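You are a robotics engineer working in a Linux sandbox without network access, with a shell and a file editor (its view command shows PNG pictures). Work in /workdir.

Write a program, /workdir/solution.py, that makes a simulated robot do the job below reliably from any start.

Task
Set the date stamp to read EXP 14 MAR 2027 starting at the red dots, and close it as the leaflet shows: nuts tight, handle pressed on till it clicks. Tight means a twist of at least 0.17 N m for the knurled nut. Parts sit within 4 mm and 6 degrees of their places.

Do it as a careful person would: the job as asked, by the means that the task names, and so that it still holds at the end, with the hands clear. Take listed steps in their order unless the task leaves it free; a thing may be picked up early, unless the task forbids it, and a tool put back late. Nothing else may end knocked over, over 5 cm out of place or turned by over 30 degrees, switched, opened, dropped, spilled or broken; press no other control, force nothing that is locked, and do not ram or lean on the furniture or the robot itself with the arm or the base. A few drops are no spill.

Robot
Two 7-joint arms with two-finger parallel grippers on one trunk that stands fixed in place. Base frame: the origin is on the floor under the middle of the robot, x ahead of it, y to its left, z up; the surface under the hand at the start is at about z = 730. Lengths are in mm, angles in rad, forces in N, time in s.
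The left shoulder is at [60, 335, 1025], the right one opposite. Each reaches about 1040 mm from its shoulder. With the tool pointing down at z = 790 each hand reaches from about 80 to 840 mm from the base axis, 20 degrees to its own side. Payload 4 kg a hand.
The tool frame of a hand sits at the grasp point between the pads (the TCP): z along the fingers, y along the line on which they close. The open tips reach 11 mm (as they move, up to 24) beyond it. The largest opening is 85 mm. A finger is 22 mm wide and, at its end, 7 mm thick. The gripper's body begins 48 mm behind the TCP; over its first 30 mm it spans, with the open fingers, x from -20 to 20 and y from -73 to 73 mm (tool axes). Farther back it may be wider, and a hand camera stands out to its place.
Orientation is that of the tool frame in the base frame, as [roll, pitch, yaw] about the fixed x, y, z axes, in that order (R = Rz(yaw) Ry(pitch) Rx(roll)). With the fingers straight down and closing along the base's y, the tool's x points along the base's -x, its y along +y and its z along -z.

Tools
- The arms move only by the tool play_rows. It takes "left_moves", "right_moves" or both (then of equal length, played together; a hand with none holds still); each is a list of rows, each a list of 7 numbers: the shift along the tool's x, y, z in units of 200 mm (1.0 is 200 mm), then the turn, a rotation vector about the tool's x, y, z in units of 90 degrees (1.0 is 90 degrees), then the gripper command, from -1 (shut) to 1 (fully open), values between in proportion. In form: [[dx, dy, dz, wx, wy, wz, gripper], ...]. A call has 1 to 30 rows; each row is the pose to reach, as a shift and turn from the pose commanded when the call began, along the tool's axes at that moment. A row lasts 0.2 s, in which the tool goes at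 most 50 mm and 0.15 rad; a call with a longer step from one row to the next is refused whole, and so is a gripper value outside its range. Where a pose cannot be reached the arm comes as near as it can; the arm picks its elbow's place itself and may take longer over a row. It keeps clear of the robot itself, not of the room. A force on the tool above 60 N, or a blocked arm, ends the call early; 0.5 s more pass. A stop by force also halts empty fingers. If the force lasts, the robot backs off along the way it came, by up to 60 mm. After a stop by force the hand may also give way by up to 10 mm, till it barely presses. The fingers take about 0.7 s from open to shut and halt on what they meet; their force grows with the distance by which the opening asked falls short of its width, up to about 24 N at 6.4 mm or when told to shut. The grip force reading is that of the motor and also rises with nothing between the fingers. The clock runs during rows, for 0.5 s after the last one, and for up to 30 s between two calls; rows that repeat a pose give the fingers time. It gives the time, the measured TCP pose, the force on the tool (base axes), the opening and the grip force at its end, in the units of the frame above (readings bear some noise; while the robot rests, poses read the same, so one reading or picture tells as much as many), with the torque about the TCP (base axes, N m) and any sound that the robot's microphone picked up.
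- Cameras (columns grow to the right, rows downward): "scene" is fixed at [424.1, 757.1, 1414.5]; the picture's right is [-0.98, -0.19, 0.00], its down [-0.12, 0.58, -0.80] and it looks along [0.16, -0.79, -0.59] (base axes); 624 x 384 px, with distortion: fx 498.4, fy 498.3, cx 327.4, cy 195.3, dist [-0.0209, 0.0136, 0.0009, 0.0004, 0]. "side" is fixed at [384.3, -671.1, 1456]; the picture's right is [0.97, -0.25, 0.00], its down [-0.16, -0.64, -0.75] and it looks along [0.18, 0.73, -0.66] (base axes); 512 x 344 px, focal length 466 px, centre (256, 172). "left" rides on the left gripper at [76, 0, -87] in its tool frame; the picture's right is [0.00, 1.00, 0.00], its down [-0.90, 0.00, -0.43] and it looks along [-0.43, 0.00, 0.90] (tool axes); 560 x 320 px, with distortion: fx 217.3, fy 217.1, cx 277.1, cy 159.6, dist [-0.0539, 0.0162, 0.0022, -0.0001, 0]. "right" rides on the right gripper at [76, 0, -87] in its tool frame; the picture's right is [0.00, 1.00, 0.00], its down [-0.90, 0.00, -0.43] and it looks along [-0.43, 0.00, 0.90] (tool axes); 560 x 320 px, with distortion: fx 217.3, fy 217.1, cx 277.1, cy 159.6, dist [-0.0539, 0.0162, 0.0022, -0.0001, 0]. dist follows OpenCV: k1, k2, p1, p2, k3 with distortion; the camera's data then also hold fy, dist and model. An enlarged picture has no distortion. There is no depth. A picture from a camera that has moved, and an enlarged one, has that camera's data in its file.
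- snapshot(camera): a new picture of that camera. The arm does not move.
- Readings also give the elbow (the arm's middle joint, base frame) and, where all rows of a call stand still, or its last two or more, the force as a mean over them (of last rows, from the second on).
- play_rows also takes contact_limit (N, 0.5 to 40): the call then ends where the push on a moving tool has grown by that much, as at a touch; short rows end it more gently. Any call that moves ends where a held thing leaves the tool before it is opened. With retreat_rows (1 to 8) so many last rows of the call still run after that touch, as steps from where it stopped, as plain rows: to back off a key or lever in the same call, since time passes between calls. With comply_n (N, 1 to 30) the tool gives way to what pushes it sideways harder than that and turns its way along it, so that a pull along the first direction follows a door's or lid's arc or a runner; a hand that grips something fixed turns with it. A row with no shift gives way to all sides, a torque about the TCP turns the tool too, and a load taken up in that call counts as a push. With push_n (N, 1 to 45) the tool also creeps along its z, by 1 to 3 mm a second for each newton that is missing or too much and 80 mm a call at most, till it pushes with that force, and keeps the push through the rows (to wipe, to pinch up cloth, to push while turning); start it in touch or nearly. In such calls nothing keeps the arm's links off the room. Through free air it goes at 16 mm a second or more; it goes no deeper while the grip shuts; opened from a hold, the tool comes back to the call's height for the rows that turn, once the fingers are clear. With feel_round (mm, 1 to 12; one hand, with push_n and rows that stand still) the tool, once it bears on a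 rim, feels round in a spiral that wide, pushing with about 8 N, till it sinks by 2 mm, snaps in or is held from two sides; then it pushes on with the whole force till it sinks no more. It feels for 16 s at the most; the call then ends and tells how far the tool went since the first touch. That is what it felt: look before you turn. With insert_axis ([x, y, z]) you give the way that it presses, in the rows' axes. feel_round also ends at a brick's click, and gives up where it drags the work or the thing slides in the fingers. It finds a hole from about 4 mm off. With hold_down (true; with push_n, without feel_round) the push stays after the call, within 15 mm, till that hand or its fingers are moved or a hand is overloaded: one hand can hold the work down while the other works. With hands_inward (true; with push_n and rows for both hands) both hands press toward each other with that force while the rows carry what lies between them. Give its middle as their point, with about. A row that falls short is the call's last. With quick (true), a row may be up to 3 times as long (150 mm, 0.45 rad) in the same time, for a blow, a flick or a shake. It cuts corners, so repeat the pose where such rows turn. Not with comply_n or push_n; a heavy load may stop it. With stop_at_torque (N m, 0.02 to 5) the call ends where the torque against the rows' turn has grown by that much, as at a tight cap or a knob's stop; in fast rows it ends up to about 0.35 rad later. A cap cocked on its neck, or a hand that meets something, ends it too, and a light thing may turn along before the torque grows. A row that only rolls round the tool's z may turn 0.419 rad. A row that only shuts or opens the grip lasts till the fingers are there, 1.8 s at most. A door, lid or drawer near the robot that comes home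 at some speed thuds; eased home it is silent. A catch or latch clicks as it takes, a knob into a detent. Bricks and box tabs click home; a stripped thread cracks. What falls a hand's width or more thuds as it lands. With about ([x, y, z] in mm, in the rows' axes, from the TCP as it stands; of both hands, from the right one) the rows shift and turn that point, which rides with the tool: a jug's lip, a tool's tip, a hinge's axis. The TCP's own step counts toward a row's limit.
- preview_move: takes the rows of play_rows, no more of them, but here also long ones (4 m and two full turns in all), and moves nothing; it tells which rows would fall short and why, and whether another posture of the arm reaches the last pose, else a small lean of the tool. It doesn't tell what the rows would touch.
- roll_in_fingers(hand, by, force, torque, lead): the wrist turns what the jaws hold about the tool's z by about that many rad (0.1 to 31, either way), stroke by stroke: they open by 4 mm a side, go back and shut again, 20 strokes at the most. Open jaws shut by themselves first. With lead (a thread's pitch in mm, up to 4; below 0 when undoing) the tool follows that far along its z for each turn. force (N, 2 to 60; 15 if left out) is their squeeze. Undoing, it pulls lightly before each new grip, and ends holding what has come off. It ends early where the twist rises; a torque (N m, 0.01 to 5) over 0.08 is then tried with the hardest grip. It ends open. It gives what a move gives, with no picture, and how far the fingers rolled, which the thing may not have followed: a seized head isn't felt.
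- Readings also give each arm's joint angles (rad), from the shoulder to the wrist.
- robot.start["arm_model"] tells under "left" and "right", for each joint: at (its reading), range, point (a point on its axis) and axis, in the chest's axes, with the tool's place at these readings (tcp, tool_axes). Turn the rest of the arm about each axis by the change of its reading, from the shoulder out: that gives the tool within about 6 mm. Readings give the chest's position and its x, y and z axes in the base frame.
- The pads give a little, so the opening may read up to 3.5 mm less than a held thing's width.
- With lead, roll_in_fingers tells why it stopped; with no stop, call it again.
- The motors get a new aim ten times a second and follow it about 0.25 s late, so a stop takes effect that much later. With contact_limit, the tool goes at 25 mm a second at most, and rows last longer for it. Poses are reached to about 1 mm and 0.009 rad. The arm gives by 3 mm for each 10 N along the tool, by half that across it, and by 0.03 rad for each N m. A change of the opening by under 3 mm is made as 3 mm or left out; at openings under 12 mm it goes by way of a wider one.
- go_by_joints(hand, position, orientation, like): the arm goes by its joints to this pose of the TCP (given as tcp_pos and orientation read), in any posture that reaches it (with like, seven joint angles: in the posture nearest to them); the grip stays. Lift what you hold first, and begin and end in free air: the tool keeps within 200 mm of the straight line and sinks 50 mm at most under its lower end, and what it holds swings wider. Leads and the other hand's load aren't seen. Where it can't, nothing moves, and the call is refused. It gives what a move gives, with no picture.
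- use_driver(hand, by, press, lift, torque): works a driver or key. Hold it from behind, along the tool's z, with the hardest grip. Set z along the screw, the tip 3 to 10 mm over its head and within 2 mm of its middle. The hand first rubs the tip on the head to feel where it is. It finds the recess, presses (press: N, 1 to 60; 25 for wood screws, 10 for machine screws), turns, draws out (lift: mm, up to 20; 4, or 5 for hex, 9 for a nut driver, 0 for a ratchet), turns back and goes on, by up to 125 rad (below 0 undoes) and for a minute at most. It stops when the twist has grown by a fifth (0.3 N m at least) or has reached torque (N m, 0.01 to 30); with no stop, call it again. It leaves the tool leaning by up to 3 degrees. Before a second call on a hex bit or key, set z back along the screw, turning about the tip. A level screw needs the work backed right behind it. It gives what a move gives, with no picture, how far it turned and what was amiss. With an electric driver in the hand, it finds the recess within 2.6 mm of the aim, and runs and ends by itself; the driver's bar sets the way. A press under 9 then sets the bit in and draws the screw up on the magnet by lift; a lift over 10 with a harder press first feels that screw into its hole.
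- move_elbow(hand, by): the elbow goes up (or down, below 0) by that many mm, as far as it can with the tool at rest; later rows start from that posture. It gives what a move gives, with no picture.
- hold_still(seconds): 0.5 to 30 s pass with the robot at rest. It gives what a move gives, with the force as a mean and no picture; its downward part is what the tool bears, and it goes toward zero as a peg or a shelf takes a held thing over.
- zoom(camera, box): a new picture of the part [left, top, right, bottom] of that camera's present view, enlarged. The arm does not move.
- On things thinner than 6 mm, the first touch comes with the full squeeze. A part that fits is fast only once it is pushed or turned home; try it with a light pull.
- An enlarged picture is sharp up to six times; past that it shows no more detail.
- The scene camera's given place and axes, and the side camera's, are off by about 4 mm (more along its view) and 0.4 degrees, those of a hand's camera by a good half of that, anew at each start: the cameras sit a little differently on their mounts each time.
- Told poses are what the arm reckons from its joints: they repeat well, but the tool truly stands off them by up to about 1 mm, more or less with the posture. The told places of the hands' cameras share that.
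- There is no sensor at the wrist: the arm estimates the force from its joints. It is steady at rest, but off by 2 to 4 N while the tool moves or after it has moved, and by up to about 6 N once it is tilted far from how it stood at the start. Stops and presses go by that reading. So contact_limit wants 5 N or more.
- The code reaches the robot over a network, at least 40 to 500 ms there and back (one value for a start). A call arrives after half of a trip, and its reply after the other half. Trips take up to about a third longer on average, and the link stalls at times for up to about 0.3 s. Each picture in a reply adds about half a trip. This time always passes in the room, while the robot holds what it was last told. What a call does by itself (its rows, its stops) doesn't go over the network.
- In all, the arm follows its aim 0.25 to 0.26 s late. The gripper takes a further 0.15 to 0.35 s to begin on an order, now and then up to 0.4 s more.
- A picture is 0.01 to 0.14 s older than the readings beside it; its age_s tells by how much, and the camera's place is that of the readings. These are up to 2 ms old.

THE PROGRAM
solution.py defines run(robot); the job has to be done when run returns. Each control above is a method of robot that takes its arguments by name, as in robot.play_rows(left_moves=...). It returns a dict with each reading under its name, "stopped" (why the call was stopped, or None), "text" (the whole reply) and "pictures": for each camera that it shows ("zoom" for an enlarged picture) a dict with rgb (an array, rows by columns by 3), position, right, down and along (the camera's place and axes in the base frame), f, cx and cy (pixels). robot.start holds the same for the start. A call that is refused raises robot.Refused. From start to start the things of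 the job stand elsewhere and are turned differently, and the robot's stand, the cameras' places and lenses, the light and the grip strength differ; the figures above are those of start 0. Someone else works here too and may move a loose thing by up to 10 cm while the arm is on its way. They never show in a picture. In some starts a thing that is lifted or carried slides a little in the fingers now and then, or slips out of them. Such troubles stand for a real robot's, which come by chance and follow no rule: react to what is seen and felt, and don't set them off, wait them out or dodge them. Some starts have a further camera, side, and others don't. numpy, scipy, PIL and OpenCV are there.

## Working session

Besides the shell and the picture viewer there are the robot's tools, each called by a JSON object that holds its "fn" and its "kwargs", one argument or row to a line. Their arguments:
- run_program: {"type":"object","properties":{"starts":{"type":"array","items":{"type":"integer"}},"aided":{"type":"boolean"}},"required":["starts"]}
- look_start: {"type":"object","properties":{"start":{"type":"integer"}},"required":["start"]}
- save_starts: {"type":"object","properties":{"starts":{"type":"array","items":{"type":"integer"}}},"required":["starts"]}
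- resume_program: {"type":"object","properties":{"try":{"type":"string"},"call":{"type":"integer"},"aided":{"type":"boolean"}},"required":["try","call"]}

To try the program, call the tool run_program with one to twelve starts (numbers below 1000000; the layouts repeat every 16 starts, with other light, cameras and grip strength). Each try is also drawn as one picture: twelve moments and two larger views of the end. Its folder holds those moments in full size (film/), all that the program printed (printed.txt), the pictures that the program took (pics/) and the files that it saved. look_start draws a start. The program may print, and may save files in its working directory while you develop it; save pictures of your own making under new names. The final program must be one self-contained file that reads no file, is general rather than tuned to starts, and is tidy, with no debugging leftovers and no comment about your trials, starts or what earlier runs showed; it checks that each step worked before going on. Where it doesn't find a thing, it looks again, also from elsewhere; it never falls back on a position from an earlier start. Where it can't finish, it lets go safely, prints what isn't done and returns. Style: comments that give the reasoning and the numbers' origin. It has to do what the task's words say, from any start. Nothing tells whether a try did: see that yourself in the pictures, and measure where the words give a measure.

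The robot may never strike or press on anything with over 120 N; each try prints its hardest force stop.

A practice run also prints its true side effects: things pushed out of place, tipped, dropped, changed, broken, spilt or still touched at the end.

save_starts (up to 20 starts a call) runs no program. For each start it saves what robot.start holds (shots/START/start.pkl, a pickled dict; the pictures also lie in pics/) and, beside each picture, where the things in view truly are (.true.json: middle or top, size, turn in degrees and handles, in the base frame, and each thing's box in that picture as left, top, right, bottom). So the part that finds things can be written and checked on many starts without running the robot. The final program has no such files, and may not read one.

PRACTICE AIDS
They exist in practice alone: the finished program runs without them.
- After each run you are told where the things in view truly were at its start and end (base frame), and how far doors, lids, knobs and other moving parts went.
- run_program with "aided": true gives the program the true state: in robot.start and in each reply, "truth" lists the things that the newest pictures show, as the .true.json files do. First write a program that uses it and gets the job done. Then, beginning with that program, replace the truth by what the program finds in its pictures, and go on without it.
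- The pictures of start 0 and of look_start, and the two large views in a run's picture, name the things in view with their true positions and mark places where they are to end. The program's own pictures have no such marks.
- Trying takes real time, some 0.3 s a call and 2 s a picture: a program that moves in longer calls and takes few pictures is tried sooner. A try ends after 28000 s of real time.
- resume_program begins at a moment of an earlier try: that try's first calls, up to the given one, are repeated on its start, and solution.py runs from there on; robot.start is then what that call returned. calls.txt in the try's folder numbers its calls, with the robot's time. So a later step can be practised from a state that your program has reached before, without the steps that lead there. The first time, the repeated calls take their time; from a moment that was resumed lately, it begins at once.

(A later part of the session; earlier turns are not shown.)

{"fn": "run_program", "kwargs": {
  "starts": [3,12,15,22],
  "aided": true
}}

```text
start 3: the program ran to its end; ended at 5271 s after 2804 calls; force stops 0; side effects: none; picture: runs/031_start3/film.png
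truly, at the start (base frame, mm): expiry type block middle [729.0, 51.0, 758.0], turned 104.0 degrees; figure one type block middle [282.0, -59.0, 758.0], turned 49.0 degrees; figure four type block middle [437.0, -98.0, 758.0], turned -46.0 degrees; march type block middle [327.0, -146.0, 758.0], turned -154.0 degrees; figure two type block middle [696.0, -10.0, 758.0], turned -46.0 degrees; figure zero type block middle [633.0, -17.0, 758.0], turned 145.0 degrees; figure two type block middle [437.0, 32.0, 758.0], turned 137.0 degrees; figure seven type block middle [608.0, -140.0, 758.0], turned -121.0 degrees; brass wedge middle [640.0, -82.0, 756.0], turned -54.0 degrees; clear back plate middle [598.0, 123.0, 755.0], turned 171.0 degrees; knurled nut middle [327.0, 168.0, 748.0], turned 86.0 degrees; knurled nut middle [397.0, 56.0, 748.0], turned 75.0 degrees; stamp handle middle [755.0, 144.0, 757.0], turned 87.0 degrees; leaflet middle [575.0, 284.0, 875.0], turned 0.0 degrees; green work board middle [575.0, 120.0, 740.0], turned 0.0 degrees; stamp frame middle [575.0, 45.0, 772.0], turned 0.0 degrees
truly, at the end (base frame, mm): expiry type block middle [729.0, 51.0, 758.0], turned 104.0 degrees; figure one type block middle [282.0, -59.0, 758.0], turned 49.0 degrees; figure four type block middle [437.0, -98.0, 758.0], turned -46.0 degrees; march type block middle [327.0, -146.0, 758.0], turned -154.0 degrees; figure two type block middle [696.0, -10.0, 758.0], turned -46.0 degrees; figure zero type block middle [633.0, -17.0, 758.0], turned 145.0 degrees; figure two type block middle [437.0, 32.0, 758.0], turned 137.0 degrees; figure seven type block middle [608.0, -140.0, 758.0], turned -121.0 degrees; brass wedge middle [436.0, 128.0, 749.0], turned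 47.0 degrees; clear back plate middle [594.0, 126.0, 755.0], turned 1.0 degrees; knurled nut middle [327.0, 168.0, 748.0], turned 86.0 degrees; knurled nut middle [397.0, 56.0, 748.0], turned 75.0 degrees; stamp handle middle [755.0, 145.0, 757.0], turned 86.0 degrees; leaflet middle [575.0, 284.0, 875.0], turned 0.0 degrees; door lever middle [-12.0, 572.0, 1021.0], turned to -0.0 degrees (shut 0.0, open 40.0)
truly, parts that move: door lever turns from 0 (shut) to 40 (open) degrees: -0 at the start, -0 to -0 on the way, -0 at the end
  seen 96 wedge [([436.0, 128.0, 749.0], 90)]
TROUBLE no move
Setback: the wedge cannot be taken where it is.
Setback: the wedge cannot be taken where it is.
Setback: the wedge cannot be taken where it is.
Setback: the wedge cannot be taken where it is.
Setback: the wedge cannot be taken where it is.
Setback: the wedge cannot be taken where it is.
FAILED no wedge was found
end wedge [([436.0, 128.0, 749.0], 90)]
  seen 90 plate [([595.0, 118.0, 756.0], 90)]
Setback: the plate is not between the pads as it should be.
Setback: the plate has moved.
Setback: the plate could not be got into the right grasp.
Setback: the plate could not be got into the right grasp.
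Setback: the plate could not be got into the right grasp.
Setback: the plate could not be got into the right grasp.
Setback: the plate left the fingers.
end plate [([594.0, 126.0, 755.0], 0)]

start 12: the program ran to its end; ended at 1769 s after 675 calls; force stops 0; side effects: none; picture: runs/031_start12/film.png
truly, at the start (base frame, mm): expiry type block middle [669.0, -75.0, 758.0], turned -38.0 degrees; figure one type block middle [347.0, -9.0, 758.0], turned 160.0 degrees; figure four type block middle [465.0, 12.0, 758.0], turned -79.0 degrees; march type block middle [651.0, -124.0, 758.0], turned -137.0 degrees; figure two type block middle [884.0, 68.0, 758.0], turned -46.0 degrees; figure zero type block middle [512.0, -175.0, 758.0], turned -35.0 degrees; figure two type block middle [445.0, 88.0, 758.0], turned -31.0 degrees; figure seven type block middle [373.0, -118.0, 758.0], turned 34.0 degrees; brass wedge middle [834.0, -100.0, 756.0], turned 155.0 degrees; clear back plate middle [625.0, 90.0, 755.0], turned 0.0 degrees; knurled nut middle [367.0, 120.0, 748.0], turned -59.0 degrees; knurled nut middle [394.0, 47.0, 748.0], turned -175.0 degrees; stamp handle middle [853.0, 24.0, 757.0], turned 159.0 degrees; leaflet middle [625.0, 234.0, 875.0], turned 0.0 degrees; figure five type block middle [590.0, -135.0, 758.0], turned 3.0 degrees; stamp frame middle [625.0, -5.0, 772.0], turned 0.0 degrees
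truly, at the end (base frame, mm): expiry type block middle [669.0, -75.0, 758.0], turned -38.0 degrees; figure one type block middle [347.0, -9.0, 758.0], turned 160.0 degrees; figure four type block middle [465.0, 12.0, 758.0], turned -79.0 degrees; march type block middle [651.0, -124.0, 758.0], turned -137.0 degrees; figure two type block middle [884.0, 68.0, 758.0], turned -46.0 degrees; figure zero type block middle [512.0, -175.0, 758.0], turned -35.0 degrees; figure two type block middle [445.0, 88.0, 758.0], turned -31.0 degrees; figure seven type block middle [373.0, -118.0, 758.0], turned 34.0 degrees; brass wedge middle [526.0, -107.0, 756.0], turned -90.0 degrees; clear back plate middle [587.0, 76.0, 755.0], turned 0.0 degrees; knurled nut middle [367.0, 120.0, 748.0], turned -59.0 degrees; knurled nut middle [394.0, 47.0, 748.0], turned -175.0 degrees; stamp handle middle [853.0, 24.0, 757.0], turned 159.0 degrees; door lever middle [38.0, 522.0, 1021.0], turned to -0.0 degrees (shut 0.0, open 40.0)
truly, parts that move: door lever turns from 0 (shut) to 40 (open) degrees: -0 at the start, -0 to -0 on the way, -0 at the end
  seen 0 wedge [([464.0, -105.0, 756.0], 0)]
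  seen 0 wedge [([423.0, -166.0, 756.0], 0)]
  seen 90 wedge [([446.0, -84.0, 749.0], 90)]
  seen 81 wedge [([530.0, -101.0, 749.0], 90)]
  seen 84 wedge [([446.0, -85.0, 749.0], 90)]
TROUBLE no move
Setback: the wedge cannot be taken where it is.
Setback: the wedge cannot be taken where it is.
Setback: the wedge cannot be taken where it is.
Setback: the wedge cannot be taken where it is.
Setback: the wedge cannot be taken where it is.
Setback: the wedge cannot be taken where it is.
Setback: the wedge cannot be taken where it is.
Setback: the wedge cannot be taken where it is.
Setback: the wedge cannot be taken where it is.
Setback: the wedge cannot be taken where it is.
FAILED ten tries did not do it
end wedge []
  seen 90 plate [([446.0, -92.0, 756.0], 90)]
Setback: the plate has moved.
Setback: the plate has moved.
Setback: the plate is not between the pads as it should be.
Setback: the plate has moved.
end plate [([587.0, 76.0, 755.0], 0)]

start 15: the program ran to its end; ended at 2597 s after 1090 calls; force stops 0; side effects: none; picture: runs/031_start15/film.png
truly, at the start (base frame, mm): expiry type block middle [637.0, -37.0, 758.0], turned 102.0 degrees; figure one type block middle [753.0, 320.0, 758.0], turned 128.0 degrees; figure four type block middle [534.0, 194.0, 758.0], turned 54.0 degrees; march type block middle [803.0, 168.0, 758.0], turned 56.0 degrees; figure two type block middle [610.0, -179.0, 758.0], turned -6.0 degrees; figure zero type block middle [511.0, -49.0, 758.0], turned -46.0 degrees; figure two type block middle [603.0, 134.0, 758.0], turned 172.0 degrees; figure seven type block middle [589.0, 253.0, 758.0], turned -57.0 degrees; brass wedge middle [650.0, 27.0, 756.0], turned -133.0 degrees; clear back plate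 middle [790.0, 25.0, 755.0], turned -90.0 degrees; knurled nut middle [717.0, 176.0, 748.0], turned 86.0 degrees; knurled nut middle [745.0, 88.0, 748.0], turned -165.0 degrees; stamp handle middle [739.0, -115.0, 757.0], turned 135.0 degrees; may type block middle [555.0, -140.0, 758.0], turned -95.0 degrees; figure three type block middle [645.0, -215.0, 758.0], turned -90.0 degrees; figure five type block middle [565.0, 60.0, 758.0], turned -87.0 degrees
truly, at the end (base frame, mm): expiry type block middle [637.0, -37.0, 758.0], turned 102.0 degrees; figure one type block middle [753.0, 320.0, 758.0], turned 128.0 degrees; figure four type block middle [534.0, 194.0, 758.0], turned 54.0 degrees; march type block middle [803.0, 168.0, 758.0], turned 56.0 degrees; figure two type block middle [610.0, -179.0, 758.0], turned -6.0 degrees; figure zero type block middle [511.0, -49.0, 758.0], turned -46.0 degrees; figure two type block middle [603.0, 134.0, 758.0], turned 172.0 degrees; figure seven type block middle [589.0, 253.0, 758.0], turned -57.0 degrees; brass wedge middle [538.0, 126.0, 753.0], turned 90.0 degrees; clear back plate middle [614.0, -97.0, 755.0], turned -45.0 degrees; knurled nut middle [717.0, 176.0, 748.0], turned 86.0 degrees; knurled nut middle [745.0, 88.0, 748.0], turned -165.0 degrees; stamp handle middle [739.0, -115.0, 757.0], turned 135.0 degrees
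  seen 86 wedge [([557.0, 5.0, 753.0], 90)]
TROUBLE no move
Setback: the wedge cannot be taken where it is.
Setback: the wedge has moved.
Setback: the wedge is not between the pads as it should be.
Setback: the wedge has moved.
Setback: the wedge cannot be taken where it is.
Setback: the wedge has moved.
Setback: the wedge cannot be taken where it is.
Setback: the wedge cannot be taken where it is.
Setback: the wedge is not between the pads as it should be.
Setback: the wedge has moved.
FAILED ten tries did not do it
end wedge [([538.0, 126.0, 753.0], 90)]
  seen 0 plate [([615.0, -97.0, 755.0], 0)]
  seen 0 plate [([614.0, -97.0, 755.0], 0)]
  seen 0 plate [([615.0, -98.0, 755.0], 0)]
end plate [([614.0, -97.0, 755.0], 0)]

start 22: the program ran to its end; ended at 2506 s after 1050 calls; force stops 0; side effects: none; picture: runs/031_start22/film.png
truly, at the start (base frame, mm): expiry type block middle [641.0, -48.0, 758.0], turned -38.0 degrees; figure one type block middle [640.0, 173.0, 758.0], turned -131.0 degrees; figure four type block middle [650.0, 77.0, 758.0], turned -167.0 degrees; march type block middle [581.0, 46.0, 758.0], turned 112.0 degrees; figure two type block middle [654.0, -118.0, 758.0], turned -148.0 degrees; figure zero type block middle [628.0, 38.0, 758.0], turned 9.0 degrees; figure two type block middle [743.0, 205.0, 758.0], turned -81.0 degrees; figure seven type block middle [523.0, 255.0, 758.0], turned -156.0 degrees; brass wedge middle [640.0, -204.0, 756.0], turned -40.0 degrees; clear back plate middle [790.0, 75.0, 755.0], turned -90.0 degrees; knurled nut middle [754.0, 354.0, 748.0], turned -104.0 degrees; knurled nut middle [790.0, 306.0, 748.0], turned 74.0 degrees; stamp handle middle [706.0, -172.0, 757.0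], turned -99.0 degrees; may type block middle [555.0, -90.0, 758.0], turned -95.0 degrees; figure three type block middle [645.0, -165.0, 758.0], turned -90.0 degrees; figure five type block middle [565.0, 110.0, 758.0], turned -87.0 degrees
truly, at the end (base frame, mm): expiry type block middle [641.0, -48.0, 758.0], turned -38.0 degrees; figure one type block middle [646.0, 173.0, 758.0], turned -135.0 degrees; figure four type block middle [650.0, 77.0, 758.0], turned -167.0 degrees; march type block middle [581.0, 46.0, 758.0], turned 112.0 degrees; figure two type block middle [654.0, -118.0, 758.0], turned -148.0 degrees; figure zero type block middle [628.0, 38.0, 758.0], turned 9.0 degrees; figure two type block middle [743.0, 205.0, 758.0], turned -81.0 degrees; figure seven type block middle [523.0, 255.0, 758.0], turned -156.0 degrees; brass wedge middle [535.0, -8.0, 756.0], turned 90.0 degrees; clear back plate middle [608.0, 253.0, 752.0], turned 91.0 degrees; knurled nut middle [754.0, 354.0, 748.0], turned -104.0 degrees; knurled nut middle [790.0, 306.0, 748.0], turned 74.0 degrees; stamp handle middle [706.0, -172.0, 757.0], turned -99.0 degrees
  seen 0 wedge [([536.0, -27.0, 756.0], 0)]
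  seen 0 wedge [([535.0, 173.0, 756.0], 0)]
  seen 0 wedge [([536.0, -7.0, 756.0], 0)]
TROUBLE no move
end wedge [([535.0, -8.0, 756.0], 0)]
  seen 90 plate [([608.0, 259.0, 756.0], 90)]
Setback: the plate has moved.
Setback: the plate left the fingers.
Setback: the plate left the fingers.
Setback: the plate does not look the same from other sides.
Setback: the plate does not look the same from other sides.
Setback: the plate does not look the same from other sides.
Setback: the plate does not look the same from other sides.
Setback: the plate does not look the same from other sides.
FAILED no plate was found
end plate [([608.0, 253.0, 752.0], 124)]
```

```bash
cd /workdir; ls; wc -l src/*.py; ls runs | tail -20
```

```text
__pycache__
all22.sh
base0.py
build.py
cal4.pkl
cal7.pkl
dbg.py
ds.py
e1.py
e10.py
e11.py
e12.py
e13.py
e14.py
e15.py
e2.py
e3.py
e4.py
e5.py
e6.py
e7.py
e8.py
e9.py
ed.py
exp1.py
exp2.py
exp3.py
expc.py
expd.py
exph.py
exph2.py
expn.py
expr.py
expw.py
fake.py
g1.py
g2.py
g3.py
geo.py
labels.pkl
lg.py
lib.py
log.txt
mksheet.py
mont.py
old_grasps.py
pairs.pkl
pics
resume.txt
runs
shots
solution.py
src
src_020
src_025
start0
t1.py
t10.py
t11.py
t12.py
t13.py
t14.py
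t15.py
t16.py
t17.py
t18.py
t19.py
t2.py
t20.py
t21.py
t22.py
t23.py
t24.py
t25.py
t26.py
t27.py
t28.py
t3.py
t4.py
t5.py
t6.py
t7.py
t8.py
t9.py
v
    10 src/00_head.py
   132 src/10_geometry.py
    64 src/15_labels.py
   201 src/20_parts.py
   253 src/30_arm.py
   141 src/40_picture.py
   117 src/45_fitting.py
   212 src/50_finding.py
    89 src/60_grasps.py
   184 src/70_bench.py
   329 src/80_handling.py
   295 src/90_job.py
  2027 total
026_start48
027_start48
028_start16
028_start5
029_start13
029_start22
029_start3
029_start5
030_start64
030_start65
030_start67
030_start69
030_start71
030_start73
030_start76
030_start79
031_start12
031_start15
031_start22
031_start3
```

```bash
cd /workdir; cat src/80_handling.py
```

```text
# ---------------------------------------------------------------- taking parts and putting them down

PICK_GAPS = (8, 5.5, 3.5)        # room beside each pad on the way to a part, the most that neighbours allow
LEAVE_GAPS = (4,)
TOUCH = 8.0                      # N; the force reading is off by up to 6 N
NUT_DROP = 7.5                   # in turning a nut over, the pads may meet the board up to this much before it does
SPARES = [BLOCKS[name] for name in ("3", "5", "MAY")]       # not needed, so left where they are


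class Handler(Bench):
    """Gets a loose part into the fingers, in a grasp in which it can be fitted."""

    def __init__(self, robot):
        super().__init__(robot)
        self.lost_at = None           # where a part was last seen before it went missing
        self.misses = []              # the poses at which parts turned out not to be
        self.lay = None               # the way the part in the fingers lay before it was taken

    def doubt(self, thing):
        return sum(gap(thing.pose, t) < 15 for t in self.misses)

    def choose(self, kind):
        """The handiest loose part of a kind, searched for ever more widely if none is known.
        Each miss at a place costs one more search before that place is believed again."""
        first = 0 if self.lost_at is None else 1
        if first:
            self.look_again(kind)
        for search in range(first, 6):
            trusted = [thing for thing in self.things if self.doubt(thing) <= search]
            # a label that is nowhere to be seen must be on a block that has tipped over
            tipped = [thing for thing in trusted if kind.label is not None and thing.kind in TIPPED
                      and thing.kind.half[0] == kind.half[0]]
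            known = [thing for thing in trusted if thing.kind is kind
                     or thing in tipped and on_frame(self.frame, at(thing.pose))] or tipped
            if known:
                return min(known, key=lambda thing: (self.doubt(thing), not on_board(self.frame, at(thing.pose), -5),
                                                     thing.match < 0.4, gap(thing.pose, self.frame)))
            self.survey_board(15 * search - 35)
        raise Trouble(f"no {kind.name} was found")

    def look_again(self, kind):
        """Search round the place where a part went missing and, if it is not on the board there, on the stamp."""
        point, self.lost_at, before = self.lost_at, None, self.things
        place = carry(inv(self.frame), point)[:2]
        self.survey(np.clip(place + [(0, 0), (-70, 60), (-70, -60), (70, -60), (70, 60)], (-330, -200), (330, 110)))
        turned_up = [thing for thing in self.things if (thing.kind is kind or thing.kind in TIPPED) and thing.match > 0.4
                     and all(gap(thing.pose, old.pose) > 8 for old in before)]
        if not turned_up and kind is not PLATE and on_frame(self.frame, point, 40):
            point = carry(self.frame, (np.clip(place[0], -70, 70), 0, 10))
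            pictures = [self.go_look(point, 260, yaw=yaw, tilt=tilt).picture(point, 200)
                        for yaw, tilt in ((0, 15), (-60, 40), (60, 40))]
            stray = find_on_stamp(pictures, self.frame, self.fitted, kind)
            self.link.log("stray", stray and (stray.kind.name, carry(inv(self.frame), at(stray.pose)).round(1), round(np.degrees(lean(stray.pose))), round(stray.match, 2)))  #DBG
            if stray:
                self.things = [thing for thing in self.things if gap(thing.pose, stray.pose) > 20] + [stray]

    def miss(self, thing, why):
        """Strike a part off the list, to be looked for again."""
        self.things = [other for other in self.things if other is not thing]
        self.lost_at = at(thing.pose)
        self.misses.append(thing.pose)
        return Missed(f"the {thing.kind.name} {why}")

    def inspect(self, thing):
        """Look at a part and its neighbours from close by, after each miss from another side.
        Returns the part as it is now."""
        before, size, doubt = thing.pose, thing.kind.half.max(), self.doubt(thing)
        arm = self.go_look(at(before), 180 + 2.5 * size, yaw=(0, 60, -60)[doubt % 3], tilt=25 if doubt else 15)
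        picture, on_stamp = arm.picture(at(before), 120 + 1.5 * size), on_frame(self.frame, at(before), 10)
        if not on_stamp:
            near = [new for new in self.take_stock([picture]) if gap(new.pose, before) < 20]
            if not near:
                raise self.miss(thing, "is not where it was")
            thing = min(near, key=lambda new: gap(new.pose, before))
        if thing.kind in (NUT, WEDGE):
            thing.pose = (nut_pose if thing.kind is NUT else wedge_pose)(picture, thing.pose, before)
        tipped = lean(thing.pose) > 0.2 and thing.kind is not HANDLE
        if on_stamp or doubt or tipped or not on_board(self.frame, at(thing.pose), 20):
            self.look_all_round(thing, picture)
        return thing

    def look_all_round(self, thing, picture):
        """One picture does not tell what a part stands on or how it leans, so take two more from the sides."""
        point, size = at(thing.pose), thing.kind.half.max()
        pictures = [picture] + [self.go_look(point, 140 + 2.5 * size, yaw=yaw, tilt=45).picture(point, 80 + 1.5 * size)
                                for yaw in (-60, 60)]
        tips = 0.3 * (lean(thing.pose) > 0.2 and not thing.kind.round)
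        sight = unit(at(thing.pose) - at(picture.camera))
        fits = [refit(pictures, thing.kind, shift(*rise * sight / sight[2]) @ thing.pose, (2, 2, 3, tips, tips, 1.5 / size))
                for rise in (0, BOARD - TABLE, TABLE - BOARD)]
        self.link.log("views", *[fit and (at(fit.pose).round(1), round(np.degrees(lean(fit.pose))), round(fit.match, 2)) for fit in fits])  #DBG
        if not any(fits):
            raise self.miss(thing, "does not look the same from other sides")
        thing.pose = max(filter(None, fits), key=lambda fit: fit.match).pose
        # That is good to 2.5 mm and a few degrees, so a part that is as near as this to lying flat does lie flat.
        rest = thing.kind.settled(thing.pose)
        flat = level(thing.pose @ inv(rest), floor(self.frame, at(thing.pose))) @ rest
        if abs(flat[2, 3] - thing.pose[2, 3]) < 3.5 and lean(thing.pose @ inv(rest)) < 0.15:
            seen = refit(pictures, thing.kind, flat, np.multiply(FLAT, (2, 2, 0, 0, 0, 1.5 / size)))
            thing.pose = seen.pose if seen else flat
            self.link.log("flat", at(thing.pose).round(1))  #DBG

    def fit_for(self, arm, kind, grasp, goal):
        """The tool's pose and opening with which this arm can fit a part in this grasp, or None."""
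        return reach_for(arm, kind, grasp, goal, self.obstacles(), LEAVE_GAPS)

    def holds(self, kind, t, *others):
        """The pairs of arm and grasp that suit a part at pose t and, if any are given, at one of the other poses."""
        also = {grasp for other in others for grasp in usable(kind, other)}
        return [(arm, grasp) for grasp in usable(kind, t) if grasp in also or not others for arm in self.by_turn()]

    def ways_to_take(self, thing, holds, t=None):
        """Those of the holds (arm, grasp) in which a part can be taken, where it is or at the pose t,
        each with the tool's pose and the opening."""
        boxes = self.obstacles([thing])
        for arm, grasp in holds:
            reach = reach_for(arm, thing.kind, grasp, thing.pose if t is None else t, boxes, PICK_GAPS)
            if reach:
                yield arm, grasp, *reach

    def spots(self, thing):
        """Free places on the board in front of the frame or beside it, those with room all round first."""
        places = carry(self.frame, cells((-250, -170, BOARD), (250, 110, BOARD), 20))
        boxes = self.obstacles([thing] if thing.kind is PLATE else [])[2:]
        room = np.min([box.distance(places + 10 * Z) for box in boxes], 0)
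        stretch = np.max([np.linalg.norm((places - arm.shoulder)[:, :2], axis=1) for arm in self.arms], 0)
        cost = 6 * np.maximum(0, 65 - room) + np.abs(stretch - 600) + 0.3 * np.linalg.norm(places - at(self.frame), axis=1)
        chosen = []
        for k in np.argsort(cost):
            if room[k] > 38 and all(np.linalg.norm(places[k] - other) > 55 for other in chosen):
                chosen.append(places[k])
        return chosen[:12]

    def places(self, thing, rests, wanted):
        """Poses on free spots of the board, lying in one of the ways rests, from which a part could be taken
        in one of the holds wanted (None: in any)."""
        kind, boxes = thing.kind, self.obstacles([thing])[2:]
        for spot, angle, rest in product(self.spots(thing), range(0, 360, 45), rests):
            t = shift(*spot) @ turn(Z, heading(self.frame) + rad(angle)) @ rest
            fits = clearance(moved(t, kind.balls), boxes) > 5 and on_board(self.frame, carry(t, kind.balls[:, :3])).all()
            if fits and (wanted is None or any(self.ways_to_take(thing, wanted, t))):
                yield t

    def restage(self, thing, rests, wanted):
        """A way to take a part so that it can be put down at one of those places, and the places; or None."""
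        ways = list(islice(self.ways_to_take(thing, self.holds(thing.kind, thing.pose, *rests)), 12))
        places = self.places(thing, rests, wanted) if ways else []
        for t in places:
            for way in ways:
                if way[1] in usable(thing.kind, t) and any(self.ways_to_take(thing, [way[:2]], t)):
                    return way, chain([t], places)
        return None

    def plan(self, thing, fitting):
        """The next move with a part, or None: the way to take it and, unless it can go straight into the stamp,
        places to leave it. fitting: the holds in which it could be fitted; None if its label is not yet known."""
        kind = thing.kind
        if lean(thing.pose) < 0.2:
            way = next(self.ways_to_take(thing, fitting or []), None)
            return (way, None) if way else self.restage(thing, [kind.upright], fitting)
        # A quarter turn takes a grasp that leans by 45 degrees, so a part on its head goes on its side first.
        turns = [turn(axis, rad(angle)) for axis in (X, Y) for angle in (90, -90)] if lean(thing.pose) > 2.4 else [np.eye(4)]
        rests, lying = [raised(kind.resting(t), NUT_DROP * (kind is NUT)) for t in turns], kind.settled(thing.pose)
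        # if the hand cannot lean that way here, the part is first moved as it lies
        return (self.restage(thing, rests, fitting if len(rests) == 1 else None)
                or self.restage(thing, [lying], self.holds(kind, lying, *rests)))

    def make_room(self, thing, fitting):
        """For a part that the fingers cannot get at: a neighbour and the move that takes it out of the way,
        or else the part itself and a move that passes closer to the neighbours."""
        others = [other for other in self.things
                  if other is not thing and other.kind not in SPARES and gap(other.pose, thing.pose) < 130]
        for other in sorted(others, key=lambda other: gap(other.pose, thing.pose)):
            self.things.remove(other)
            in_the_way = self.plan(thing, fitting)
            self.things.append(other)
            if in_the_way and self.restage(other, [other.kind.settled(other.pose)], None):
                other = self.inspect(other)
                return other, self.restage(other, [other.kind.settled(other.pose)], None)
        self.margin = 0
        move = self.plan(thing, fitting)
        self.margin = MARGIN
        return thing, move

    def clear_place(self, goal):
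        """Move the loose part that lies nearest to a place in the stamp; a spare one only if there is no other."""
        near = [thing for thing in self.things if clearance(balls([at(goal)], 70), thing.boxes()) < 0]
        if not near:
            raise Trouble("a place in the stamp is out of reach")
        thing = self.inspect(min(near, key=lambda thing: (thing.kind in SPARES, gap(thing.pose, goal))))
        move = self.restage(thing, [thing.kind.settled(thing.pose)], None)
        if move is None:
            raise self.miss(thing, "is in the way and cannot be moved")
        way, places = move
        self.pick(thing, *way)
        self.put_down(way[0], places)

    def fetch(self, kind, goal):
        """Take a part of this kind so that it can be fitted at the pose goal. Returns the arm."""
        fitting = [(arm, grasp) for arm, grasp in self.holds(kind, goal) if grasp.fits and self.fit_for(arm, kind, grasp, goal)]
        if not fitting:
            self.clear_place(goal)
            raise Missed(f"something lay in the way of fitting the {kind.name}")
        for _ in range(6):
            thing = self.inspect(self.choose(kind))
            if thing.kind is kind or thing.kind in TIPPED:
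                wanted = fitting if thing.kind is kind else None
                move = self.plan(thing, wanted)
                if move is None:
                    thing, move = self.make_room(thing, wanted)
                if move is None:
                    self.unbar()
                    raise self.miss(thing, "cannot be taken where it is")
                way, places = move
                self.pick(thing, *way)
                if places is None:
                    return way[0]
                self.put_down(way[0], places)
        raise Missed(f"the {kind.name} could not be got into the right grasp")

    def close_up(self, arm, kind, t):
        picture = arm.picture(at(t), max(70, 1.4 * kind.half[0]))
        if kind is PLATE:         # its faint edges cannot be made out against the stamp
            picture.free &= ~picture.outline(stamp_frame(self.frame) + [box for thing in self.fitted for box in thing.boxes()], 3)
        return picture

    def see_standing(self, arm, thing):
        """A loose part as this hand's camera sees it, or None. Under 30 degrees above the board,
        a view tells the part's height but hardly its distance."""
        sight, spin = unit(at(thing.pose) - at(arm.camera())), 1 / thing.kind.half.max()
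        across = unit(np.cross(sight, Z))
        spread = (2, 2, 0, 0, 0, spin) if sight[2] < -0.5 else (2, 0, 1.5, 0, 0, spin)
        return refit([self.close_up(arm, thing.kind, thing.pose)], thing.kind, thing.pose, spread,
                     np.c_[across, np.cross(Z, across), Z])

    def pick(self, thing, arm, grasp, tool, opening):
        """Take a part. It is looked at before each move towards it, since someone may shift it."""
        kind = thing.kind
        self.link.log("pick", kind.name, arm.name, at(thing.pose).round(1), at(tool).round(1), np.degrees([heading(tool), tool_lean(tool)]).round(), opening, (six(grasp.pose)[:3]).round(1), round(grasp.cover, 2))  #DBG
        arm.set_fingers(opening)
        self.travel(arm, hover(tool))
        for down in (False, True):
            seen = self.see_standing(arm, thing)
            self.link.log("seen", seen and ((at(seen.pose) - at(thing.pose)).round(2), round(np.degrees(six(seen.pose @ inv(thing.pose))[5]), 2), round(seen.match, 2)))  #DBG
            if seen is None or gap(seen.pose, thing.pose) > (3.5 if down else 7):
                arm.barred.append(tool)       # should it only be hard to see from here, come another way next time
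                raise self.miss(thing, "has moved")
            # a round part's turn does not matter
            spin = inv(seen.pose) @ pose(thing.pose[:3, :3], at(seen.pose)) if kind.round and on_end(thing.pose) else np.eye(4)
            tool, thing.pose = seen.pose @ spin @ inv(thing.pose) @ tool, seen.pose @ spin
            if not down:
                arm.steer(backed(tool, 20), 15)
                if arm.steer(tool, 5, contact_limit=TOUCH)["stopped"]:
                    if gap(tool, arm.now) > 3.5:
                        raise self.miss(thing, "cannot be reached: the fingers touch something")
                    # the table is a little higher than reckoned, and the part with it
                    rise = arm.now[2, 3] + 1 - tool[2, 3]
                    tool, thing.pose = raised(tool, rise), raised(thing.pose, rise)
                    arm.slide(Z)
        if gap(tool, arm.now) > 1:
            arm.steer(tool)
        if abs(arm.set_fingers(0) - grasp.width) > 4:
            arm.set_fingers(opening)
            raise self.miss(thing, "is not between the pads as it should be")
        self.things.remove(thing)
        # the pads centre the part between them and square it up
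        off = carry(inv(arm.now), at(tool)) * (1, 0, 1)
        arm.held, arm.grasp = Thing(kind, shift(*off) @ inv(grasp.pose)), grasp
        self.lay = kind.settled(thing.pose)
        self.close_up(arm, kind, thing.pose)  #DBG
        arm.slide(LIFT * Z, 12)

    def see_held(self, arm):
        """Measure where the part is between the pads. Returns whether it still sits about as it was taken."""
        kind, tool = arm.held.kind, arm.now
        taken, axes = tool @ arm.held.pose, np.c_[unit(np.cross(tool[:3, 1], Z)), tool[:3, 1], Z]
        seen = refit([self.close_up(arm, kind, taken)], kind, taken, (2, 0.5, 0, 0, 0, 0.03 if kind is PLATE else 0), axes)
        self.link.log("held", seen and (((at(seen.pose) - at(taken)) @ axes).round(2), np.degrees(six(seen.pose @ inv(taken))[3:] @ axes).round(2), round(seen.match, 2)))  #DBG
        if seen:
            arm.held.pose = inv(tool) @ seen.pose
        return seen is not None and gap(seen.pose, taken) < 4

    def put_down(self, arm, places):
        """Put the held part down at the first of these poses that the arm can get to and that is free."""
        kind, occupied = arm.held.kind, []
        for place in places:
            suits = arm.grasp in usable(kind, place) and all(gap(place, other) > 30 for other in occupied)
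            reach = suits and reach_for(arm, kind, arm.grasp, place, self.obstacles(), PICK_GAPS)
            if not reach:
                continue
            tool, opening = reach
            self.link.log("put", at(place).round(1), np.degrees([heading(tool), tool_lean(tool)]).round())  #DBG
            try:
                self.travel(arm, raised(tool, LIFT))
            except Blocked:
                continue
            place = tool @ inv(arm.grasp.pose)
            if lean(place) < 0.2:         # a lying part is seen at too flat an angle to tell how it has slid
                self.see_held(arm)
                tool = place @ inv(arm.held.pose)
            if arm.steer(raised(tool, -4 - NUT_DROP * (kind is NUT)), 4, contact_limit=TOUCH)["stopped"]:
                if arm.now[2, 3] > tool[2, 3] + 12:      # more than it can have slid: something lies there
                    occupied.append(place)
                    arm.slide((arm.aloft - arm.now[2, 3]) * Z)
                    continue
                arm.slide(0.5 * Z)
            self.things.append(Thing(kind, place))
            return self.let_go(arm, opening)
        raise Trouble(f"there is no place to put the {kind.name} down")

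    def let_go(self, arm, opening):
        arm.held = None
        arm.set_fingers(opening)
        arm.play([backed(arm.order, 8), backed(arm.order, 20), hover(arm.order)])

    def back_off(self):
        """After a miss: get the hand up, and empty. A part that it still holds is put down, to be taken anew."""
        arm = self.active
        if arm is None:
            return
        if arm.held and not arm.holding:
            self.lost_at, arm.held = carry(arm.now, at(arm.held.pose)), None
        if arm.aloft > arm.now[2, 3] + 2:
            arm.slide((arm.aloft - arm.now[2, 3]) * Z, 10)
        if arm.held:
            kind = arm.held.kind
            self.put_down(arm, self.places(arm.held, [kind.upright, self.lay], None))
```

```bash
cd /workdir; cat src/00_head.py src/10_geometry.py src/20_parts.py
```

```text
"""Sets the date stamp to EXP 14 MAR 2027 and closes it as its leaflet shows."""
import re
from contextlib import suppress
from functools import cached_property, lru_cache, partial
from itertools import chain, islice, product

import cv2
import numpy as np
from scipy.optimize import least_squares
from scipy.spatial.transform import Rotation

X, Y, Z = np.eye(3)
rad = np.radians


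class Trouble(Exception):
    """A step did not work; the message says which."""


class Missed(Trouble):
    """A part is not where it should be, on the board, in the fingers or in the stamp. The step can be tried again."""


class Blocked(Missed):
    """There is no clear way to where the hand should go."""


# ---------------------------------------------------------------- poses (4 x 4 matrices, mm)

def turn(axis, angle):
    """The pose turned by angle about a unit axis through the origin."""
    x, y, z = axis
    k = np.array([[0, -z, y], [z, 0, -x], [-y, x, 0]])
    return pose(np.eye(3) + np.sin(angle) * k + (1 - np.cos(angle)) * k @ k)


def pose(axes=None, origin=(0, 0, 0)):
    t = np.eye(4)
    if axes is not None:
        t[:3, :3] = axes
    t[:3, 3] = origin
    return t


def shift(x=0, y=0, z=0):
    return pose(None, (x, y, z))


def nudge(six):
    """The pose of a shift and a rotation vector."""
    return pose(cv2.Rodrigues(np.array(six[3:], float))[0], six[:3])


def six(t):
    return np.r_[t[:3, 3], Rotation.from_matrix(t[:3, :3]).as_rotvec()]


def inv(t):
    return pose(t[:3, :3].T, -t[:3, :3].T @ t[:3, 3])


def carry(t, points):
    return np.asarray(points, float) @ t[:3, :3].T + t[:3, 3]


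def at(t):
    return t[:3, 3]


def heading(t):
    return np.arctan2(t[1, 0], t[0, 0])


def lean(t):
    """Angle between a pose's z and the vertical."""
    return np.arccos(np.clip(t[2, 2], -1, 1))


def on_end(t):
    """Whether a pose's z points about straight up or down."""
    return abs(t[2, 2]) > 0.95


def raised(t, by):
    return shift(z=by) @ t


def level(t, z=None):
    """The upright pose nearest to t, at height z if given."""
    return shift(t[0, 3], t[1, 3], t[2, 3] if z is None else z) @ turn(Z, heading(t))


def gap(a, b):
    return np.linalg.norm(at(a) - at(b))


def wrap(angle):
    return (angle + np.pi) % (2 * np.pi) - np.pi


def unit(v):
    return v / np.linalg.norm(v, axis=-1, keepdims=True)


def aimed(yaw, tilt):
    """Tool axes from degrees. Yaw 0, tilt 0: fingers down, closing along y, camera towards -x.
    Tilt turns about the closing line; above 0 it lifts the camera over the fingertips."""
    return turn(Z, rad(yaw)) @ turn(Y, np.pi + rad(tilt))


def shell(low, high, step):
    """Points on the faces of a box, at most step apart."""
    ticks = [np.linspace(a, b, int(np.ceil((b - a) / step)) + 1) for a, b in zip(low, high)]
    points = np.stack(np.meshgrid(*ticks), -1).reshape(-1, 3)
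    return points[(np.isclose(points, low) | np.isclose(points, high)).any(1)]


class Box:
    """An obstacle: the corners low and high in the axes of a pose, grown by a margin."""

    def __init__(self, t, low, high, margin=0.0):
        self.pose = t @ shift(*np.add(low, high) / 2)
        self.half = np.subtract(high, low) / 2 + margin

    def distance(self, points):
        out = np.abs((points - at(self.pose)) @ self.pose[:3, :3]) - self.half
        return np.linalg.norm(np.maximum(out, 0), axis=-1) + np.minimum(out.max(-1), 0)


def clearance(some_balls, boxes):
    """Least distance between balls (rows of x, y, z, radius) and boxes."""
    return min((box.distance(some_balls[:, :3]) - some_balls[:, 3]).min() for box in boxes)


def balls(points, radius):
    return np.c_[points, np.full(len(points), float(radius))]


def moved(t, some_balls):
    return np.c_[carry(t, some_balls[:, :3]), some_balls[:, 3]]




# ---------------------------------------------------------------- shapes
# Edges are rows of place and direction. A skin is rows of place, outward normal times area, and colour.

MAT, WOOD, BRASS, RED, DARK, BLACK, GREY, GLASS = range(8)


def straight(a, b, count):
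    a, b = np.array(a, float), np.array(b, float)
    return np.c_[a + np.outer(np.arange(count) + 0.5, b - a) / count, np.tile(unit(b - a), (count, 1))]


def circle(middle, radius, count):
    angle = np.arange(count) * 2 * np.pi / count
    out = np.c_[np.cos(angle), np.sin(angle), 0 * angle]
    return np.c_[middle + radius * out, np.cross(Z, out)]


def polygon(corners, step):
    corners = np.array(corners, float)
    return np.vstack([straight(a + unit(b - a), b - unit(b - a), int(np.linalg.norm(b - a) / step))
                      for a, b in zip(corners, np.roll(corners, -1, 0))])


def rectangle(x, y, z, step):
    return polygon([(-x, -y, z), (x, -y, z), (x, y, z), (-x, y, z)], step)


def cells(low, high, step):
    """The middles of the cells that a box, a face or a line is cut into."""
    counts = np.maximum(1, np.rint(np.subtract(high, low) / step)).astype(int)
    ticks = [a + (b - a) * (np.arange(n) + 0.5) / n for a, b, n in zip(low, high, counts)]
    return np.stack(np.meshgrid(*ticks), -1).reshape(-1, 3)


def face(low, high, normal, colour, step=2.0):
    points, size = cells(low, high, step), np.subtract(high, low)
    return np.c_[points, np.tile([*normal * size[size > 0].prod() / len(points), colour], (len(points), 1))]


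def box_skin(x, y, bottom, top, colour, lid=None, base=None, step=2.0):
    ends = [(z, way, shade) for z, way, shade in ((top, Z, lid), (bottom, -Z, base)) if shade is not None]
    return np.vstack([*(face((s * x, -y, bottom), (s * x, y, top), s * X, colour, step) for s in (-1, 1)),
                      *(face((-x, s * y, bottom), (x, s * y, top), s * Y, colour, step) for s in (-1, 1)),
                      *(face((-x, -y, z), (x, y, z), way, shade, step) for z, way, shade in ends)])


def round_skin(outline, colour, step=2.0):
    """The skin of a turned part, from its (radius, height) outline, bottom to top."""
    rings = []
    for (r0, z0), (r1, z1) in zip(outline, outline[1:]):
        middles = straight((r0, 0, z0), (r1, 0, z1), max(1, round(np.hypot(r1 - r0, z1 - z0) / step)))
        for radius, _, z in middles[:, :3]:
            out = circle(0, 1, max(4, round(2 * np.pi * radius / step)))[:, :3]
            normal = (out * (z1 - z0) - Z * (r1 - r0)) * 2 * np.pi * radius / (len(out) * len(middles))
            rings.append(np.c_[radius * out + z * Z, normal, np.full(len(out), colour)])
    return np.vstack(rings)


# ---------------------------------------------------------------- the stamp's parts
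# All sizes are measured in calibrated pictures. The frame's axes: origin in the middle of its top,
# x from the red dots to the far end, y towards the leaflet (up, as the text reads), z up.

BOARD, TABLE = -18.0, -30.0           # heights of the green board and of the table
BOARD_SIZE = ((-305, -200), (305, 350))
LEAFLET_FOOT = 146.0
WALL = 510.0                          # behind the table
SEARCHED = ((-375, -250), (375, 300))  # loose things lie on the board or just beside it
SLOT_END = 77.8
TYPE_TOP = 16.5                       # of seated blocks and the wedge; the plate lies on it
STUDS, STUD_TOP = (-94.0, 94.0), 41.5
FRAME_EDGES = np.vstack([
    rectangle(106.45, 19.12, 0, 4), rectangle(78.2, 12.14, 0, 4),
    *(straight((-76, y, -12), (76, y, -12), 24) for y in (-8.56, 8.56)),       # the ledges in the slot
    *(circle((-94.1, y, 0), 5.95, 20) for y in (-12, 12)),                     # the red dots
    *(circle((x, 0, STUD_TOP), 1.96, 12) for x in STUDS)])
FRAME_SKIN = np.vstack([
    *(face((-98, y - 4, 0), (-90, y + 4, 0), 8 * Z, RED) for y in (-12, 12)),    # the small dots count eightfold
    *(face((-78, y - 3, 0), (106, y + 3, 0), Z, GREY, 4) for y in (-15.5, 15.5)),
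    face((79, -12, 0), (106, 12, 0), Z, GREY, 4),
    *(face((-70, y - 3, BOARD), (70, y + 3, BOARD), Z, MAT, 6) for y in (-40, 40))])


class Kind:
    """A kind of loose part. Its axes have their origin in its middle, z up as it is fitted.
    solids: the corners of boxes round it. tilts: the ways it can lie. spins: the turns about z that
    leave it the same. sides: where the pads can take it, as the turn that brings y onto the closing
    line, the width between the pads and the corners of the face or line that they touch. It is fitted
    by the first of them, with the tool leaning by slant degrees at most."""

    def __init__(self, name, solids, skin, tilts, sides, spins=(0,), slant=20, edges=None, label=None):
        self.name, self.solids, self.skin, self.sides, self.slant = name, solids, skin, sides, slant
        self.edges, self.label, self.half = edges, label, np.abs(skin[:, :3]).max(0)
        self.spins, self.round = np.array([turn(Z, rad(angle)) for angle in spins]), len(spins) > 2
        self.rests = [self.resting(turn(axis, rad(angle))) for axis, angle in tilts]
        self.upright = self.resting(np.eye(4))
        self.balls = balls(np.vstack([shell(*solid, 8) for solid in solids]), 1)
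        if label is not None:
            rows, columns = np.indices(label.shape).reshape(2, -1)
            cell = np.c_[columns + 0.5 - self.half[0], self.half[1] - 0.5 - rows] * LABEL_CELL
            self.label_points = np.insert(cell, 2, self.half[2], axis=1)

    def resting(self, t):
        """The pose t, raised so that the part just touches the height 0."""
        return raised(t, -carry(t, self.skin[:, :3])[:, 2].min())

    def matt(self, t):
        """The skin that shows its own colour at the pose t: brass mirrors the mat in all faces but the top."""
        return self.skin[(self.skin[:, 6] != BRASS) | (unit(self.skin[:, 3:6]) @ t[2, :3] > 0.5)]

    def settled(self, t):
        """The way of lying that is nearest to the pose t."""
        return max(self.rests + [self.upright], key=lambda rest: rest[2, :3] @ t[2, :3])


def block(name, width, tilts, label=None):
    """A wooden block on a red rubber foot."""
    x = width / 2
    skin = np.vstack([box_skin(x, 11, -11.5, 16.5, WOOD, lid=GREY), box_skin(x - 1, 7.5, -16.5, -11.5, RED, base=RED)])
    return Kind(name, [((-x, -11, -16.5), (x, 11, 16.5))], skin, tilts, label=label,
                sides=[(ALONG_Y, 22, (-x, 0, -11.5), (x, 0, 16.5)), (ALONG_X, width, (-11, 0, -11.5), (11, 0, 16.5)),
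                       (ALONG_Z, 33, (1 - x, 0, -7.5), (x - 1, 0, 7.5))])


UPRIGHT, ON_A_SIDE, ON_ITS_HEAD = [(Y, 0)], [(Y, 90), (X, 90)], [(Y, 180)]
ALONG_X, ALONG_Y, ALONG_Z = turn(Z, np.pi / 2), np.eye(4), turn(X, np.pi / 2)
END_TO_END = (ALONG_Z, inv(ALONG_Z))  # the only hold on a round part that lies crosswise far out
ANY_TURN = range(0, 360, 15)
BLOCKS = {name: block(name, label.shape[1], UPRIGHT, label) for name, label in LABELS.items()}
# a block whose label does not face up is known by its width alone till it is stood up
TIPPED = [block("tipped block", width, ON_A_SIDE + ON_ITS_HEAD) for width in (14, 28)]
WEDGE = Kind("wedge", [((-7, -11, -14), (7, 11, 14))],
             np.vstack([box_skin(7, 11, -8, 14, BRASS, lid=BRASS), box_skin(5, 11, -14, -8, BRASS, base=BRASS)]),
             UPRIGHT + ON_A_SIDE + ON_ITS_HEAD,
             [(ALONG_Y, 22, (-7, 0, -14), (7, 0, 14)), (ALONG_X, 14, (-11, 0, -8), (11, 0, 14))],
             spins=(0, 180), edges=rectangle(6.7, 10.72, 14, 1))
WEDGE_FACES = [                       # the outline of the face that is up, for each way in which it can lie
    WEDGE.edges,
    polygon([(-7, -10.7, 13.7), (-7, 10.7, 13.7), (-7, 10.7, -4.3), (-7, -10.7, -4.3)], 1),
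    polygon([(side * x, 11, z) for side in (-1, 1) for x, z in [(6.8, 13.6), (6.8, -4.3), (4.8, -13.5)][::side]], 1),
    rectangle(4.8, 10.72, -14, 1)]
COLLAR = 7.5                          # the radius of the collar under a nut
NUT = Kind("nut", [((-12, -12, -6.5), (12, 12, 6.5))],
           round_skin([(4, -6.5), (COLLAR, -6.5), (COLLAR, -3.7), (12, -3.7), (12, 6.5), (4, 6.5)], BLACK),
           UPRIGHT + [(Y, 90)] + ON_ITS_HEAD,
           [(ALONG_Y, 24, (0, 0, -6.5), (0, 0, 6.5)), *((closing, 13, (-7, 0, -7), (7, 0, 7)) for closing in END_TO_END)],
           spins=ANY_TURN, slant=4,
           edges=np.vstack([circle((0, 0, 6.5), 11.6, 48), circle((0, 0, 6.5), 3.7, 32)]))
HANDLE = Kind("handle", [((-12, -12, -34.5), (12, 12, 4)), ((-18, -18, 4), (18, 18, 34.5))],
              round_skin([(5, -34.5), (12, -34.5), (12, -16.5), (10.8, -16.5), (9, -7.5), (10.8, 1.5), (17, 11.5),
                          (18, 21.5), (14, 30), (6.5, 34), (0, 34.5)], RED, 2.5),
              UPRIGHT + [(Y, 84)],
              # It is fitted by its straight foot, since the knob pivots between the pads at each touch.
              [(ALONG_Y, 24, (0, 0, -34.5), (0, 0, -16.5)), (ALONG_Y, 36, (0, 0, 14), (0, 0, 26)),
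               *((closing, 69, (-5, 0, -5), (5, 0, 5)) for closing in END_TO_END)],
              spins=ANY_TURN, slant=55)
PIN_TOP = 21.0                        # in the plate's axes
# The pin is the only hold on the plate that lets the hand lean towards the robot.
PLATE = Kind("plate", [((-107, -14, -5), (107, 14, 5)), ((-4, -4, 5), (4, 4, PIN_TOP))],
             np.vstack([box_skin(107, 14, -5, 5, GLASS, lid=GLASS, base=GLASS, step=3),
                        round_skin([(4, 5), (4, PIN_TOP)], GLASS)]), UPRIGHT + [(X, 90)],
             [(ALONG_X, 8, (0, 0, 5), (0, 0, PIN_TOP))], spins=(0, 180), slant=30,
             edges=np.vstack([rectangle(106.7, 13.85, 4.7, 3), circle((0, 0, PIN_TOP - 0.3), 3.75, 20),
                              *(circle((x, 0, 4.7), 3.7, 20) for x in STUDS)]))


class Thing:
    """A part where it was last seen, and how well it matched the pictures."""

    def __init__(self, kind, t, match=1.0):
        self.kind, self.pose, self.match = kind, t, match

    def boxes(self, margin=0.0):
        return [Box(self.pose, *solid, margin) for solid in self.kind.solids]


def stamp_frame(frame, margin=0.0):
    """The frame, its studs and the two ends of its cradle."""
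    return [Box(frame, (-107, -19.5, BOARD), (107, 19.5, 0), margin),
            *(Box(frame, (x - 3, -3, 0), (x + 3, 3, STUD_TOP), margin) for x in STUDS),
            *(Box(frame, (x - 17, -32, BOARD), (x + 17, 32, -8), margin) for x in (-101, 101))]


def leaflet(frame, margin=0.0):
    """Its stand is on the board behind the frame; it leans back by 30 degrees."""
    return Box(frame @ shift(0, LEAFLET_FOOT, BOARD) @ turn(X, rad(-30)), (-212, 0, 0), (212, 40, 308), margin)


def on_board(frame, points, margin=0.0):
    place = carry(inv(frame), points)[..., :2]
    return ((BOARD_SIZE[0] < place - margin) & (place + margin < BOARD_SIZE[1])).all(-1)


def on_frame(frame, point, margin=0.0):
    return (np.abs(carry(inv(frame), point)[:2]) - margin < (107, 19.5)).all()


def floor(frame, point):
    """The height of what a thing at this point stands on."""
    return frame[2, 3] + (BOARD if on_board(frame, point) else TABLE)
```

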